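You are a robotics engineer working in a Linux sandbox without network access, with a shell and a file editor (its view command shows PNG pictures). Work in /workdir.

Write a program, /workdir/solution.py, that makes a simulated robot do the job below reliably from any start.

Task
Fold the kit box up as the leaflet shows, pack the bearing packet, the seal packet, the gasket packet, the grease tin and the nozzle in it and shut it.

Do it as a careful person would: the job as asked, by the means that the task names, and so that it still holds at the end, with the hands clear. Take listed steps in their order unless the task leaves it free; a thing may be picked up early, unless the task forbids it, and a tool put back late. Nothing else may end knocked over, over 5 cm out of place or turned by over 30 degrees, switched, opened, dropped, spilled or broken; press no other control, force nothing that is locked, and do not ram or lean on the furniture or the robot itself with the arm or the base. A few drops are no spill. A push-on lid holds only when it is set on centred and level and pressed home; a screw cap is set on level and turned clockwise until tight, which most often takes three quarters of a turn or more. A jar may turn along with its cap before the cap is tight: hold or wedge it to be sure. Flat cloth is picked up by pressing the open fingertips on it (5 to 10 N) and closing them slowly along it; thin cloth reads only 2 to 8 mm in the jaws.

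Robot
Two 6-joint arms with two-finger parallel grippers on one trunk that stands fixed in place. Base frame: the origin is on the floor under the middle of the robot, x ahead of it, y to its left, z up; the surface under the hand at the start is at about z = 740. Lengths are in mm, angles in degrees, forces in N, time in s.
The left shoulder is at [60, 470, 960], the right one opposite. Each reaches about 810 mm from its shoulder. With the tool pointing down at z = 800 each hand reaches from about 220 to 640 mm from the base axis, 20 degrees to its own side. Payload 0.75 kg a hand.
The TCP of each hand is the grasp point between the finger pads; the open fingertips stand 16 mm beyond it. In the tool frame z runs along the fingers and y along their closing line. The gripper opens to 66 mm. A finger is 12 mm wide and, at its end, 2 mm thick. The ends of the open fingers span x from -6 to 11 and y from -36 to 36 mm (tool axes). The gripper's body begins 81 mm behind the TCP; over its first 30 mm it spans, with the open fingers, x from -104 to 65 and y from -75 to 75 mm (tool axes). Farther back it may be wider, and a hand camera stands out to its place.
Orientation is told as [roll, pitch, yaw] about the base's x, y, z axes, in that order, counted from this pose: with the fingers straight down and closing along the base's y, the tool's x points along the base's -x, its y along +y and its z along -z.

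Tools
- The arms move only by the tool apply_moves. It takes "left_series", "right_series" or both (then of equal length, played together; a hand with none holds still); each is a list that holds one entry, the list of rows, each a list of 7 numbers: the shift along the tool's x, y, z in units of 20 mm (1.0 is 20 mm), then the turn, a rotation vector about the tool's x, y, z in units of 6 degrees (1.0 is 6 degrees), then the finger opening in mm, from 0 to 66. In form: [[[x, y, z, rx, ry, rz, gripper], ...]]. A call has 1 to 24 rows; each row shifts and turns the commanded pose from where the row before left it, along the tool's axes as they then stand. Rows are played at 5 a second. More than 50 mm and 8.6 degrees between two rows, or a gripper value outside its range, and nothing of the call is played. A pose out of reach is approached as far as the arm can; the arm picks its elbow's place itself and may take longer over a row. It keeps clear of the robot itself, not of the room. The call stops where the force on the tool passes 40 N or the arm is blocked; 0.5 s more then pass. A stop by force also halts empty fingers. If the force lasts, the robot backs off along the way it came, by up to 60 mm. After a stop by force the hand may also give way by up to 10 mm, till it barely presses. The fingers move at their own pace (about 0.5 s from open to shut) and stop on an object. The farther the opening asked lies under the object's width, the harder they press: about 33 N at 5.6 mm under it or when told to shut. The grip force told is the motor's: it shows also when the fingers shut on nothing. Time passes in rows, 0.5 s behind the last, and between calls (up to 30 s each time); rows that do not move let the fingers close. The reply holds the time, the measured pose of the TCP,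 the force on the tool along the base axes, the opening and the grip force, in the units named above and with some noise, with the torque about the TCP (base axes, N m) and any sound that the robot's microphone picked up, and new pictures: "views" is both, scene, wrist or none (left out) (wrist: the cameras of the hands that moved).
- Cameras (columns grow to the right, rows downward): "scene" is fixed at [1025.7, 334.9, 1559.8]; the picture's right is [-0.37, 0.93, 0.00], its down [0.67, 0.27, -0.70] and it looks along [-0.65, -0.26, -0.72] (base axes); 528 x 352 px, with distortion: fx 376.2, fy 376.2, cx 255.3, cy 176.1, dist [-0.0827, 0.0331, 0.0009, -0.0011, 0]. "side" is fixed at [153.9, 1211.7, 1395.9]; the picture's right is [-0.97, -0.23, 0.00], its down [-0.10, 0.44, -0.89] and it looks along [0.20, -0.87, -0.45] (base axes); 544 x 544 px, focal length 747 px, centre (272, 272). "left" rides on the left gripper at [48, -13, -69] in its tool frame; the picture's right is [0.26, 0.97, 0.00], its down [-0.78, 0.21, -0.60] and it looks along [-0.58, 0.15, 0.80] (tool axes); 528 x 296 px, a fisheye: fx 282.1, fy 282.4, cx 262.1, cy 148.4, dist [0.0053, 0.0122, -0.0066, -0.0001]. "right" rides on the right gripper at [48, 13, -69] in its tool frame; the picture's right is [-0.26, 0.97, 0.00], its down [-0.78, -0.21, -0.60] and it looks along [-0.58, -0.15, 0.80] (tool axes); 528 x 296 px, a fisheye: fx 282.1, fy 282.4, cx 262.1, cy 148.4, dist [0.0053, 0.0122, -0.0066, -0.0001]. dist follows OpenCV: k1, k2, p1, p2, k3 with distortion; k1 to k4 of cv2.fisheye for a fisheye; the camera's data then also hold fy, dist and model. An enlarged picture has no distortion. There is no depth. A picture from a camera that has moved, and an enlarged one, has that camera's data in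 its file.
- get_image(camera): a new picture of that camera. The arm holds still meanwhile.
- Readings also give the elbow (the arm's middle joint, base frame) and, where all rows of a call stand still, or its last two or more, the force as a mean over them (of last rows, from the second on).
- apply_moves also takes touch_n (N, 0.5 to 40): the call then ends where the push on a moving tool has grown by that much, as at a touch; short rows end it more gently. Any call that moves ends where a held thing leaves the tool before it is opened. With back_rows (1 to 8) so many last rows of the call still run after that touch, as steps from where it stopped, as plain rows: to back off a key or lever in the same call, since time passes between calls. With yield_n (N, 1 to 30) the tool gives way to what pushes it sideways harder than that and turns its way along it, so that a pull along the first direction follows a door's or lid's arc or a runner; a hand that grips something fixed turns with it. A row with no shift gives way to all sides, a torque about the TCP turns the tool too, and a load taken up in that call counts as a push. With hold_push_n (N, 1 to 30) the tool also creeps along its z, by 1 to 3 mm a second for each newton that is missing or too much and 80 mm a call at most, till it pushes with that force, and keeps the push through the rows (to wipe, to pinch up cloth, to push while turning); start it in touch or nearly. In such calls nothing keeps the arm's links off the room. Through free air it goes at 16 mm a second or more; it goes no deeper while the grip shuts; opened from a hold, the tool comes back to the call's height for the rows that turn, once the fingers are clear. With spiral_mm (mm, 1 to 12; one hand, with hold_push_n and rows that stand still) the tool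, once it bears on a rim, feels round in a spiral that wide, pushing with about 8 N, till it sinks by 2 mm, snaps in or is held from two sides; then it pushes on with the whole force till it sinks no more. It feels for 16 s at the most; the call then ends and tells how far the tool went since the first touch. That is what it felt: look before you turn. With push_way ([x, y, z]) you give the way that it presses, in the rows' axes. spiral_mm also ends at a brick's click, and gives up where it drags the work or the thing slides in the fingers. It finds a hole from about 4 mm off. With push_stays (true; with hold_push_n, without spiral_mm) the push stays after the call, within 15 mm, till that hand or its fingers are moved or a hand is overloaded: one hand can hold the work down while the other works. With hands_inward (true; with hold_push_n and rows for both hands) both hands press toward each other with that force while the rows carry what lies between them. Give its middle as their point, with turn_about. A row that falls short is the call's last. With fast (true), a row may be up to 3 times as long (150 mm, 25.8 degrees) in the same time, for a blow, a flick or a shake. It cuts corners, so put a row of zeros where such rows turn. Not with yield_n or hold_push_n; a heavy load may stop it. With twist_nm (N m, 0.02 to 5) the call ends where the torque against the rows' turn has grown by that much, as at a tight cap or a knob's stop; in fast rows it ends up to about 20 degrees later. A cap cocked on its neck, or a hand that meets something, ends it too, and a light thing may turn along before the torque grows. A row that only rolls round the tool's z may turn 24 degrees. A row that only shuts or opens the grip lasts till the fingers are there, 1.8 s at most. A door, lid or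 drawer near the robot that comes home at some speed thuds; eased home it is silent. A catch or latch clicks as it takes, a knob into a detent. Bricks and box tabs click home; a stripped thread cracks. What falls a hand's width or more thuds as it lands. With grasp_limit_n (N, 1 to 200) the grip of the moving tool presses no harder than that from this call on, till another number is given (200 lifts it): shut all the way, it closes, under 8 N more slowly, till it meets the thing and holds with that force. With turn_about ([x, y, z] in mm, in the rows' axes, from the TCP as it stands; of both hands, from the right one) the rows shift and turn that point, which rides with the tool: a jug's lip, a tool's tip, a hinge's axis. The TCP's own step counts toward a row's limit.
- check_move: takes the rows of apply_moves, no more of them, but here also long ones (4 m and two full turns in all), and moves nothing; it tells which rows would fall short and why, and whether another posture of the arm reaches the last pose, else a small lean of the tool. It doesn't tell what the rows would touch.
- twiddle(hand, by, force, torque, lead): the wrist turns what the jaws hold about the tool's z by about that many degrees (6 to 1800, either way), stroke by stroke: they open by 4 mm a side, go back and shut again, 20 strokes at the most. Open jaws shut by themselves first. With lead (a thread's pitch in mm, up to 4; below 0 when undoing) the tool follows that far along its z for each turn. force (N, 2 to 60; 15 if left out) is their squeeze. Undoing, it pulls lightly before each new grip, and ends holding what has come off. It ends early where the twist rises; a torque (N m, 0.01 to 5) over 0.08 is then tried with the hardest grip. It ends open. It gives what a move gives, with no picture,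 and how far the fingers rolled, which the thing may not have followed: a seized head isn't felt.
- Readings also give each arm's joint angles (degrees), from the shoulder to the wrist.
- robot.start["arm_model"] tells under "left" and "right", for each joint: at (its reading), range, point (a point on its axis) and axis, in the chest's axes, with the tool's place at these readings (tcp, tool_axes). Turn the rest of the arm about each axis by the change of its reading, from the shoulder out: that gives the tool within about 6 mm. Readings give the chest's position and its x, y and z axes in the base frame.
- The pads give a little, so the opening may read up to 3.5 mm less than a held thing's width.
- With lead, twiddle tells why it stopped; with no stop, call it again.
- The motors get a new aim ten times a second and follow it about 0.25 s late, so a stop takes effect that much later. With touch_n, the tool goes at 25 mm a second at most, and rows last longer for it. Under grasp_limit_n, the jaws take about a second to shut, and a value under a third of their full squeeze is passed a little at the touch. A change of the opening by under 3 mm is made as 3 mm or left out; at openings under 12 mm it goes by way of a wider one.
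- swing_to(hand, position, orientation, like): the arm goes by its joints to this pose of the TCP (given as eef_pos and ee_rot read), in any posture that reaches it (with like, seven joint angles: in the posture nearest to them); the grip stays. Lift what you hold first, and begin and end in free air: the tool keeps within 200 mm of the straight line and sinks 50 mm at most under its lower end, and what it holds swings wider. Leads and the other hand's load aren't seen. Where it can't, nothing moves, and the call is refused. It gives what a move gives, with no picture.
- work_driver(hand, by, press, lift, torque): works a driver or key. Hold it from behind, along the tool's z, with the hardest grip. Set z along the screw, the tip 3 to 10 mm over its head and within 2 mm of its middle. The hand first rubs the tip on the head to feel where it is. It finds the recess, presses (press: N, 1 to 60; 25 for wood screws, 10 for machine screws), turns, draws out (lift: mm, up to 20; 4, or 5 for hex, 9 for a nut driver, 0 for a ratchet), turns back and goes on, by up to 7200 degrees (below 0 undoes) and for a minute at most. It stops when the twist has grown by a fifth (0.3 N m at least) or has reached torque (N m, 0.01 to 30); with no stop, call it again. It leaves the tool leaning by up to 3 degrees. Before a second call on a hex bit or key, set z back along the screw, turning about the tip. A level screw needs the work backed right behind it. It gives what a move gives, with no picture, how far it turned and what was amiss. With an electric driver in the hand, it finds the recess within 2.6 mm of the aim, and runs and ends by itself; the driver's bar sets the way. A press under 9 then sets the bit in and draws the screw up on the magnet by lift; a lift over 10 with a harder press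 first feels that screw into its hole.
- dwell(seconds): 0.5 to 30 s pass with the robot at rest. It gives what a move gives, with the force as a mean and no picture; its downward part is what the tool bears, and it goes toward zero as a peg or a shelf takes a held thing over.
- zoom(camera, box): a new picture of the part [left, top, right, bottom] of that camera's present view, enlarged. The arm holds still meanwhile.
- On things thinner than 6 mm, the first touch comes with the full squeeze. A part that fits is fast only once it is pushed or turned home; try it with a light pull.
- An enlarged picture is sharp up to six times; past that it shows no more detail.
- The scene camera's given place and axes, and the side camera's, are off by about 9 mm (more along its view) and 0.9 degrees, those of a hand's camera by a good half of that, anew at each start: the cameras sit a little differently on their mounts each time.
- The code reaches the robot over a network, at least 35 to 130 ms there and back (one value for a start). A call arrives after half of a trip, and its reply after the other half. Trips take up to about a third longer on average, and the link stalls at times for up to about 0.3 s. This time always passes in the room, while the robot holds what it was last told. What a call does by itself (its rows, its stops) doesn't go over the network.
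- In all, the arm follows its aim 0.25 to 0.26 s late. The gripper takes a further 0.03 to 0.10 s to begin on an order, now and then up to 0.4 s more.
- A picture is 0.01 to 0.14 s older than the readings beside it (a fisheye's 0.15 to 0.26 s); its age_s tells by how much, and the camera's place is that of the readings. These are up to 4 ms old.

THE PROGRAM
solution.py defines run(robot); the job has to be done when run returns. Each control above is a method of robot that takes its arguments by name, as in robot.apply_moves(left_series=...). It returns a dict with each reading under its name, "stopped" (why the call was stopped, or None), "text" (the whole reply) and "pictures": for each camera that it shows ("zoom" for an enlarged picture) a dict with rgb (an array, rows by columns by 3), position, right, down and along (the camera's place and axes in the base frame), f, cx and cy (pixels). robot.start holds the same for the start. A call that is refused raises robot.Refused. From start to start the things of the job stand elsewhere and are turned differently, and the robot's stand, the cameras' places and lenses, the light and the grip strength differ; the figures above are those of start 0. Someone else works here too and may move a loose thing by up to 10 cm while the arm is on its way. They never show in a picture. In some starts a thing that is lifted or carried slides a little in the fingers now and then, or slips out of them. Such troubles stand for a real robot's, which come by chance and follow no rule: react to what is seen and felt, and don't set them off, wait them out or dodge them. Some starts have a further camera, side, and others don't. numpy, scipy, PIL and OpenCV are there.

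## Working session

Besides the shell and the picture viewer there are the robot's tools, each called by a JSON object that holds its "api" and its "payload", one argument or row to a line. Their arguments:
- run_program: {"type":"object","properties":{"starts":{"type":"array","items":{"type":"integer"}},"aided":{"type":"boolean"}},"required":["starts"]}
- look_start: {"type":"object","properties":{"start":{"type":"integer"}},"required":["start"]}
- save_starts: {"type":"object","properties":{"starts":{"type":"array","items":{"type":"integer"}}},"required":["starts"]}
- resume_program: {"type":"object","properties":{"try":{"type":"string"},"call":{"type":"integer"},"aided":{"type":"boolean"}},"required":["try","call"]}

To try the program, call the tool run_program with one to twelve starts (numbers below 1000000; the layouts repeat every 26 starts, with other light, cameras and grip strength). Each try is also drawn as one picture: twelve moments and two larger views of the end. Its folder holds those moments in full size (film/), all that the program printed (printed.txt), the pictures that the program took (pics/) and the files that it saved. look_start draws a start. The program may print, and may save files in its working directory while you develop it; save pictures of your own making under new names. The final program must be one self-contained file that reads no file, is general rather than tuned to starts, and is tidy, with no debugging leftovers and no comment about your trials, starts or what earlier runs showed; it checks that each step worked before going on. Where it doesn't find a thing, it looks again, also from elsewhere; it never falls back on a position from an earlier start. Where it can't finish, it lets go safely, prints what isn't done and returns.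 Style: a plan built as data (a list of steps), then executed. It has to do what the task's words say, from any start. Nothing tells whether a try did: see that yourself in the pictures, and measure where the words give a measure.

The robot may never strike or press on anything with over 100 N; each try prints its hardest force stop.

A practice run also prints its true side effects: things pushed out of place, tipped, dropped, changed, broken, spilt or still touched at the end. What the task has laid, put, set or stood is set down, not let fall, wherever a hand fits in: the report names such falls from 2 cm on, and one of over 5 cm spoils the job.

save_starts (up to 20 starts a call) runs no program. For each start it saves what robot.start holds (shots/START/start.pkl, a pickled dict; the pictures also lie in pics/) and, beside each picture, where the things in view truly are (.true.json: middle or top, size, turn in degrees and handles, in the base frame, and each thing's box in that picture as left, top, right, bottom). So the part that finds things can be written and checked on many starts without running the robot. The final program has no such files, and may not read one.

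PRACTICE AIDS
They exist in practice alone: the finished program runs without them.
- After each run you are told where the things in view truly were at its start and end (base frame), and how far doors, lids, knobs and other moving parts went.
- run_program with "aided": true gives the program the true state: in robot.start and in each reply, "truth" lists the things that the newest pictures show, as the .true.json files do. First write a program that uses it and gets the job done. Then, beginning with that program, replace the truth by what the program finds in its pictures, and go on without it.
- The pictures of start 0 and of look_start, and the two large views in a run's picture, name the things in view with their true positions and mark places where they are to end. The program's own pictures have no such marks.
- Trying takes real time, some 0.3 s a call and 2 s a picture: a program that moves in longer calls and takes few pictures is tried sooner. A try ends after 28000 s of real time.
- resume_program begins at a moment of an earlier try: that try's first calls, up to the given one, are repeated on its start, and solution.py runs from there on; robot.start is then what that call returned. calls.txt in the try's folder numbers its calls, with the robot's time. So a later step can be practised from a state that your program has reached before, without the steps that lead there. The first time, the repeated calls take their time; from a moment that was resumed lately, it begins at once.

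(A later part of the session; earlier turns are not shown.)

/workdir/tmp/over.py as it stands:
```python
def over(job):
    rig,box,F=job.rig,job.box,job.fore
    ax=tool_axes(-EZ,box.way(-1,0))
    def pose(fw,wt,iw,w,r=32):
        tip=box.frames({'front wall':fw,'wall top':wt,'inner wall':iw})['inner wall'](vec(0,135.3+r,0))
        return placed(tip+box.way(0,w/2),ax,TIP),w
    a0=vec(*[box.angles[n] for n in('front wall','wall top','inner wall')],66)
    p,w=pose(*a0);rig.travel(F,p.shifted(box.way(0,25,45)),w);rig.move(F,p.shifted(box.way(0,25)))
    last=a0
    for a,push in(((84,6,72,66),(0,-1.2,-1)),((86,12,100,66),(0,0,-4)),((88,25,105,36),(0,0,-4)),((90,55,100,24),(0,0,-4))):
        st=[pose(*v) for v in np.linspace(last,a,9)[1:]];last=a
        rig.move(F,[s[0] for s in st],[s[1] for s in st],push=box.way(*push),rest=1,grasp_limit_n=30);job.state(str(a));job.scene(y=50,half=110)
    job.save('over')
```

View /workdir/tmp/m.png

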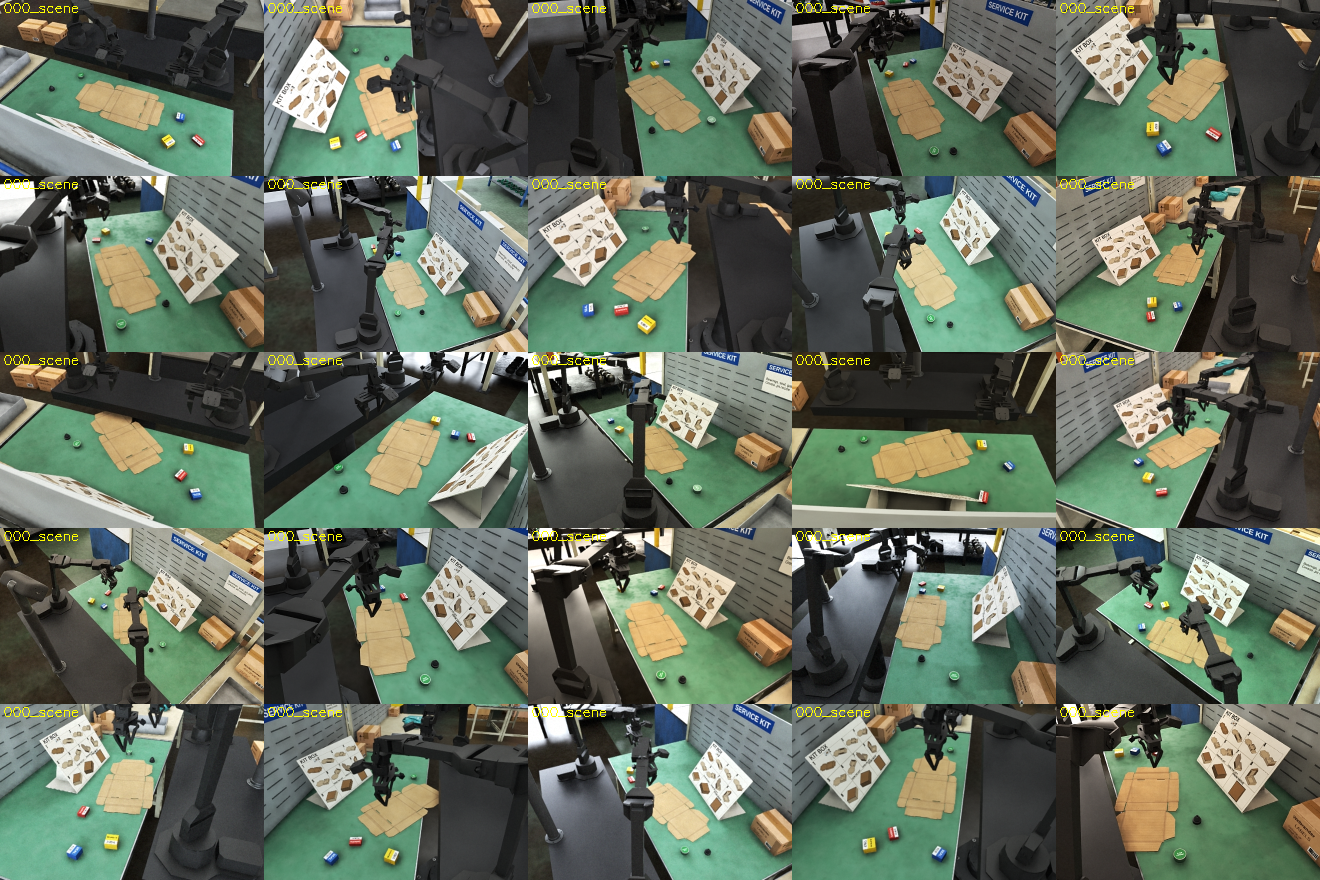

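```bash
cd /workdir; ls; ls dev tmp; wc -l dev/*.py tmp/over.py tmp/lid.py
```

```text
__pycache__
dev
pics
runs
shots
solution.py
start0
tmp
dev:
base0.py
base1.py
box.py
build.sh
calib.py
core.py
devkit.py
flat.py
fold.py
vision.py
work.py

tmp:
an.py
cal.py
crop.py
dry.py
e.py
fing.py
fits.pkl
lg
lid.py
m.png
mont.py
ov.py
ov0.png
ov1.png
ov2.png
over.py
rect.png
rect.py
stiff.py
t.py
top.py
   31 dev/base0.py
  113 dev/base1.py
   68 dev/box.py
   48 dev/calib.py
  320 dev/core.py
  119 dev/devkit.py
   49 dev/flat.py
  128 dev/fold.py
  204 dev/vision.py
  129 dev/work.py
   13 tmp/over.py
  104 tmp/lid.py
 1326 total
```

```bash
cd /workdir; cat dev/core.py dev/box.py
```

```text
import cv2
import numpy as np
from scipy import ndimage
from scipy.optimize import least_squares
from scipy.spatial.transform import Rotation

# ---------------------------------------------------------------- geometry

EX, EY, EZ = np.eye(3)
DOWN = np.diag([-1.0, 1.0, -1.0])
MIRROR = np.diag([1.0, -1.0, 1.0])
BENCH_Z = 740.0


class Failed(Exception):
    """A step that could not be done."""


def vec(*values):
    return np.array(values, float)


def unit(v):
    v = np.asarray(v, float)
    return v / np.linalg.norm(v)


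def turn_by(rotvec):
    """Rotation matrix of a rotation vector in degrees."""
    return cv2.Rodrigues(np.radians(np.asarray(rotvec, float)))[0]


def turn(axis, degrees):
    return turn_by(np.asarray(axis, float) * degrees)


def turn_of(matrix):
    """Rotation vector in degrees of a rotation matrix."""
    return np.degrees(Rotation.from_matrix(matrix).as_rotvec())


def wrap(degrees):
    return (degrees + 180.0) % 360.0 - 180.0


def cos_sin(degrees):
    return np.cos(np.radians(degrees)), np.sin(np.radians(degrees))


def tool_axes(along, eye):
    """Tool orientation with the fingers along one direction and the camera's side toward another."""
    z = unit(along)
    x = unit(eye - z * np.dot(eye, z))
    return np.column_stack([x, np.cross(z, x), z])


class Pose:
    """A rigid frame: origin p and axes R (columns)."""

    def __init__(self, p, R):
        self.p, self.R = np.asarray(p, float), R

    def __mul__(self, other):
        return Pose(self.p + self.R @ other.p, self.R @ other.R)

    def __call__(self, points):
        return np.asarray(points, float) @ self.R.T + self.p

    def inverse(self):
        return Pose(-self.R.T @ self.p, self.R.T)

    def shifted(self, shift):
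        return Pose(self.p + shift, self.R)

    def nudged(self, six):
        """Shifted, and turned about its own origin, along the outer axes."""
        return Pose(self.p + six[:3], turn_by(six[3:]) @ self.R)

    def minus(self, other):
        return np.r_[self.p - other.p, turn_of(self.R @ other.R.T)]

    def about(self, point, axis, degrees):
        R = turn(axis, degrees)
        return Pose(point + R @ (self.p - point), R @ self.R)


def on_bench(x, y, yaw):
    return Pose([x, y, BENCH_Z], turn(EZ, yaw))


def placed(point, R, spot):
    """The tool pose of orientation R that has the tool's own point 'spot' at 'point'."""
    return Pose(np.asarray(point, float) - R @ spot, R)


# ---------------------------------------------------------------- the arms

SHOULDER = vec(60, -470, 960)
FLANGE = turn(EY, -90) @ DOWN
JOINT_LOW = vec(-170, -95, 22, -170, -100, -170)
JOINT_HIGH = vec(170, 67, 174, 170, 121, 170)
JOINT_FRICTION = vec(0.26, 0.75, 0.54, 0.27, 0.16, 0.42)
JOINT_STIFFNESS = vec(0.75, 4.6, 3.96, 1.36, 0.65, 0.18)
JOINT_PACE = vec(4, 4, 5, 7, 6, 7)
TIP = vec(3.3, 0, 16)
NO_PUSH = np.zeros(3)


def forward(hand, q):
    waist = turn(EZ, q[0])
    forearm = waist @ turn(EY, q[1] + q[2] - 90)
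    wrist = SHOULDER + waist @ turn(EY, q[1]) @ vec(60, 0, 300) + 300 * forearm[:, 0]
    R = forearm @ turn(EX, q[3]) @ turn(EY, q[4]) @ turn(EX, q[5]) @ FLANGE
    p = wrist + 200 * R[:, 2]
    return Pose(p, R) if hand == "right" else Pose(MIRROR @ p, MIRROR @ R @ MIRROR)


def inverse(hand, pose, near=None):
    """Joint angles for a tool pose, the wrist as near to 'near' as can be; None out of reach."""
    p, R = (pose.p, pose.R) if hand == "right" else (MIRROR @ pose.p, MIRROR @ pose.R @ MIRROR)
    wrist = p - 200 * R[:, 2] - SHOULDER
    upper, span = np.hypot(60, 300), np.linalg.norm(wrist)
    if not 60 < span < upper + 299:
        return None
    lift = np.degrees(np.arcsin(wrist[2] / span) + np.arccos((upper**2 + span**2 - 9e4) / (2 * upper * span)))
    bend = np.degrees(np.arccos((upper**2 + 9e4 - span**2) / (600 * upper)))
    q = [np.degrees(np.arctan2(wrist[1], wrist[0])), 78.69 - lift, 191.31 - bend]
    M = (turn(EZ, q[0]) @ turn(EY, q[1] + q[2] - 90)).T @ R @ FLANGE.T
    roll, pitch, spin = np.degrees([np.arctan2(M[1, 0], -M[2, 0]), np.arccos(np.clip(M[0, 0], -1, 1)),
                                    np.arctan2(M[0, 1], M[0, 2])])
    ways = [np.r_[q, roll, pitch, spin], np.r_[q, wrap(roll + 180), -pitch, wrap(spin + 180)]]
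    return min(ways, key=lambda way: abs(way[3] - (0 if near is None else near[3])))


def sag(q):
    """How far the joints hang behind their command under the arm's weight."""
    upper = 0.306 * np.sin(np.radians(q[1] + 11.3))
    fore = 0.3 * np.cos(np.radians(q[1] + q[2] - 90))
    hand = 0.2 * forward("right", np.r_[0, q[1:]]).R[0, 2]
    return vec(0, 0.13 + 3.83 * upper + 0.59 * fore + 0.56 * hand, -0.26 + 2.93 * fore + 1.2 * hand, 0, 0, 0)


def give(hand, q, force):
    """How far the joints give way while the fingertips push with a force."""
    here = forward(hand, q)(TIP)
    levers = np.array([forward(hand, q + 0.01 * e)(TIP) - here for e in np.eye(6)]) / np.radians(0.01) / 1000
    return levers @ force / JOINT_STIFFNESS


class Arm:
    """One arm: what it reads, what it has been told, and the errors that calibration has found in it."""

    def __init__(self, name):
        self.name = name
        self.sign = 1 if name == "left" else -1
        self.shoulder = SHOULDER * (1, -self.sign, 1)
        self.errors = np.zeros(18)
        self.side = np.zeros(6)
        self.trim = np.zeros(6)
        self.grip = self.width = 66.0
        self.push = NO_PUSH
        self.lost = True
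        self.reading = self.goal = self.command = self.force = self.squeeze = None

    def read(self, reply):
        q = np.delete(np.array(reply[self.name + "_joint angles"], float), 2)
        told = Pose(reply[self.name + "_eef_pos"],
                    Rotation.from_euler("xyz", reply[self.name + "_ee_rot"], degrees=True).as_matrix() @ DOWN)
        here = forward(self.name, q)
        weight = vec(10, 10, 10, 20, 20, 20)
        slopes = np.column_stack([forward(self.name, q + 0.01 * e).minus(here) * 100 * weight for e in np.eye(6)])
        self.reading = q + np.linalg.solve(slopes.T @ slopes + 400 * np.eye(6), slopes.T @ (told.minus(here) * weight))
        self.width = reply[self.name + "_width"]
        self.squeeze = reply[self.name + "_gripper_force"]
        self.force = np.array(reply[self.name + "_wrist_force"], float)

    def joints(self):
        return self.reading + self.errors[:6] - self.errors[12:] * self.side

    def pose(self):
        """Where the tool truly is."""
        return forward(self.name, self.joints())

    def target(self):
        """Where the tool was last sent."""
        return forward(self.name, self.goal)

    def mount(self, errors=None):
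        """The hand camera in the tool frame."""
        s = self.sign
        along = unit(vec(-0.577, 0.153 * s, 0.802))
        right = unit(np.cross(along, EZ)) * (1 if np.cross(along, EZ)[1] > 0 else -1)
        nominal = Pose([48, -13 * s, -69], np.column_stack([right, np.cross(along, right), along]))
        return nominal.nudged((self.errors if errors is None else errors)[6:12])

    def solve(self, pose, near=None):
        q = inverse(self.name, pose, self.goal if near is None else near)
        if q is None or np.any(q - self.errors[:6] < JOINT_LOW) or np.any(q - self.errors[:6] > JOINT_HIGH):
            return None
        return q

    def strain(self, poses):
        """How near a way comes to the end of the reach, a straight wrist or a joint's stop: 0 is far, 1 is close."""
        q, worst = np.zeros(6), 0.0
        for pose in poses:
            q = self.solve(pose, q)
            if q is None:
                return 9.0
            reach = np.linalg.norm(pose.p - 200 * pose.R[:, 2] - self.shoulder)
            worst = max(worst, (reach - 565) / 35, (32 - q[4]) / 20, (abs(q[5]) - 130) / 35, (abs(q[3]) - 70) / 50)
        return worst

    def rows_to(self, q, grip, push=NO_PUSH):
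        """Rows that bring the joints truly to q: the command leads by the sag, the play, the friction and the push."""
        self.side = np.clip(self.side + (q - self.goal) / 0.06, -1, 1)
        self.goal, self.grip, self.push = q, grip, push
        lead = (JOINT_FRICTION + self.errors[12:]) * self.side - sag(q) + self.trim
        if np.any(push):
            lead = lead + give(self.name, q, push)
        aim = forward(self.name, q - self.errors[:6] + lead)
        shift, spin = aim.p - self.command.p, turn_of(self.command.R.T @ aim.R)
        count = max(1, int(np.ceil(max(np.linalg.norm(shift) / 49, np.linalg.norm(spin) / 8.5))))
        rows = []
        for i in range(count):
            axes = self.command.R @ turn_by(spin * i / count)
            rows.append([float(v) for v in np.r_[axes.T @ shift / count / 20, spin / count / 6, grip]])
        self.command = aim
        return rows


class Rig:
    """Both arms, moved in true coordinates."""

    def __init__(self, robot):
        self.robot = robot
        self.left, self.right = self.arms = Arm("left"), Arm("right")
        self.heard = ""
        self.take(robot.start)

    def take(self, reply):
        self.reply = reply
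        self.heard += reply["text"]
        for arm in self.arms:
            arm.read(reply)

    def swing(self, arm, pose):
        """Go through free air to a pose; this also fixes the command, which rows can only shift."""
        q = arm.solve(pose, np.zeros(6))
        before = arm.joints()
        arm.command = forward(arm.name, q - arm.errors[:6] - sag(q))
        orientation = Rotation.from_matrix(arm.command.R @ DOWN).as_euler("xyz", degrees=True)
        self.take(self.robot.swing_to(hand=arm.name, position=arm.command.p.tolist(), orientation=orientation.tolist(),
                                      like=np.insert(q, 2, 0).tolist()))
        arm.side, arm.trim, arm.push, arm.lost = np.sign(q - before), np.zeros(6), NO_PUSH, False
        arm.goal = arm.joints()

    def play(self, tracks, rest=0, **options):
        """Play {arm: [(joint angles, opening), ...]}, a row each, both arms in step."""
        series = {arm: [] for arm in tracks}
        for i in range(max(map(len, tracks.values())) + rest):
            steps = {arm: arm.rows_to(*track[min(i, len(track) - 1)]) for arm, track in tracks.items()}
            for arm, rows in steps.items():
                series[arm] += rows + [[0.0] * 6 + [arm.grip]] * (max(map(len, steps.values())) - len(rows))
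        for i in range(0, len(next(iter(series.values()))), 24):
            self.take(self.robot.apply_moves(**{arm.name + "_series": [rows[i:i + 24]] for arm, rows in series.items()},
                                             **options))
            if self.reply["stopped"] or "out of reach" in self.reply["text"]:
                for arm in self.arms if self.reply["stopped"] else tracks:
                    arm.goal, arm.push, arm.lost = arm.joints(), NO_PUSH, True
                    arm.command = forward(arm.name, arm.reading - sag(arm.goal))
                return False
        return True

    def line(self, arm, poses, grip=None, pace=20.0, spin=6.0, push=NO_PUSH):
        """The track along straight lines through poses, at so many mm and degrees a row."""
        track, here, q, pushed = [], arm.target(), arm.goal, arm.push
        grips = grip if isinstance(grip, list) else [arm.grip if grip is None else grip] * len(poses)
        for pose, opening, force in zip(poses, grips, push if isinstance(push, list) else [push] * len(poses)):
            step = pose.minus(here)
            count = max(1, int(np.ceil(max(np.linalg.norm(step[:3]) / pace, np.linalg.norm(step[3:]) / spin,
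                                           np.linalg.norm(force - pushed) / 3) - 0.01)))
            for i in range(1, count + 1):
                q = arm.solve(here.nudged(step * i / count), q)
                if q is None:
                    raise Failed(f"the {arm.name} hand can't reach {pose.p.round()}")
                track.append((q, float(opening), pushed + (force - pushed) * i / count))
            here, pushed = pose, force
        return track

    def arc(self, arm, pose, grip=None):
        """The track to a pose along which all joints turn evenly."""
        q = arm.solve(pose, np.zeros(6))
        if q is None:
            raise Failed(f"the {arm.name} hand can't reach {pose.p.round()}")
        shares = np.linspace(0, 1, 13)
        way = [forward(arm.name, arm.goal + (q - arm.goal) * share) for share in shares]
        steps = np.array([b.minus(a) for a, b in zip(way, way[1:])])
        count = int(np.ceil(max(np.max(np.abs(q - arm.goal) / JOINT_PACE), 12 * np.linalg.norm(steps[:, :3], axis=1).max() / 38,
                                12 * np.linalg.norm(steps[:, 3:], axis=1).max() / 7.5, 1)))
        arm.trim = np.zeros(6)
        return [(arm.goal + (q - arm.goal) * i / count, arm.grip if grip is None else float(grip)) for i in range(1, count + 1)]

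    def move(self, arm, poses, grip=None, pace=20.0, spin=6.0, push=NO_PUSH, **options):
        return self.play({arm: self.line(arm, poses if isinstance(poses, list) else [poses], grip, pace, spin, push)}, **options)

    def travel(self, arm, pose, grip=None, rest=0):
        if arm.lost:
            self.swing(arm, arm.pose().shifted(15 * EZ))
        return self.play({arm: self.arc(arm, pose, grip)}, rest)

    def settle(self, arm, within=0.8):
        """In free air, take out what the joints still miss of their goal."""
        for _ in range(3):
            if np.linalg.norm(arm.pose().p - arm.target().p) < within:
                return
            miss = arm.goal - arm.reading - arm.errors[:6] + arm.errors[12:] * arm.side
            goal, arm.goal = arm.goal, arm.goal - miss
            arm.trim += np.where(np.abs(miss) > 0.12, miss, miss * (miss * arm.side > 0))
            arm.goal = np.where(np.abs(miss) > 0.12, arm.goal, goal)
            self.play({arm: [(goal, arm.grip)]}, rest=1)


# ---------------------------------------------------------------- the box

CARD = 3.0
SIDES = {1: "far", -1: "near"}


def both_halves(half):
    return half + [(-x, y) for x, y in half[::-1]]


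def panel_table():
    """For each panel: its parent, a point of its crease, the way to its free edge and its outline, all in the flat blank."""
    table = {
        "base": (None, None, None, both_halves([(86.5, 81.5), (86.5, -81.5)])),
        "front wall": ("base", (0, 81.5), (0, 1), both_halves([(87.7, 81.5), (87.7, 128.5)])),
        "wall top": ("front wall", (0, 128.5), (0, 1), both_halves([(83, 128.5), (83, 135.3)])),
        "inner wall": ("wall top", (0, 135.3), (0, 1),
                       both_halves([(83, 135.3), (80.7, 180), (65, 180), (63, 183), (32, 183), (30, 180)])),
        "back wall": ("base", (0, -81.5), (0, -1), both_halves([(86.5, -81.5), (86.5, -129)])),
        "lid": ("back wall", (0, -129), (0, -1), both_halves([(82.3, -129), (82.3, -282.6)])),
        "lid flap": ("lid", (0, -282.6), (0, -1), both_halves([(77, -282.6), (65.7, -321.5)]))}
    for s, word in SIDES.items():
        for name, parent, (x, y), (dx, dy), outline in [
                ("side", "base", (86.5, 0), (1, 0), [(86.5, 78.6), (133.2, 78.6), (133.2, -78.6), (86.5, -78.6)]),
                ("front ear", word + " side", (110.5, 78.6), (0, 1),
                 [(89.6, 78.6), (89.6, 137.7), (121.5, 137.7), (131.5, 118), (131.5, 78.6)]),
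                ("back ear", word + " side", (110.5, -78.6), (0, -1),
                 [(89.6, -78.6), (89.6, -132.7), (121.5, -132.7), (131.5, -113), (131.5, -78.6)]),
                ("wing", "lid", (82.3, -220), (1, 0), [(82.3, -135.5), (90, -137), (100.5, -146.5), (111, -160),
                                                       (121, -178), (121, -260.6), (82.3, -275.3)])]:
            table[f"{word} {name}"] = (parent, (s * x, y), (s * dx, dy), [(s * x, y) for x, y in outline])
    return table


PANELS = panel_table()
FLAPS = list(PANELS)[1:]
FLAP_WIDTH = {"side": 46.7, "wing": 38.7, "flap": 38.9, "wall": 44.7, "top": 51.5}


class Box:
    """The box as last seen: its place on the bench and the angle of each crease.

    In its own frame x points away from the robot and y to the front wall, whichever way round it lies."""

    def __init__(self, place, angles=None):
        self.place = np.array(place, float)
        self.angles = dict(angles or dict.fromkeys(FLAPS, 0.0))
        self.flip = 1 if abs(wrap(place[2])) < 90 else -1

    def base(self):
        return on_bench(*self.place) * Pose(np.zeros(3), np.diag([self.flip, 1.0, 1.0]))

    def frames(self, changes=None):
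        """For each panel the pose that takes it from the flat blank to where it is, or would be with other angles."""
        frames, angles = {"base": self.base()}, {**self.angles, **(changes or {})}
        for name in FLAPS:
            parent, point, out, _ = PANELS[name]
            fold = Pose(np.zeros(3), np.eye(3)).about(vec(*point, CARD / 2), vec(out[1], -out[0], 0), angles[name])
            frames[name] = frames[parent] * fold
        return frames

    def at(self, x, y, z=0.0):
        return self.base()(vec(x, y, z))

    def way(self, x, y, z=0.0):
        return self.base().R @ vec(x, y, z)
```

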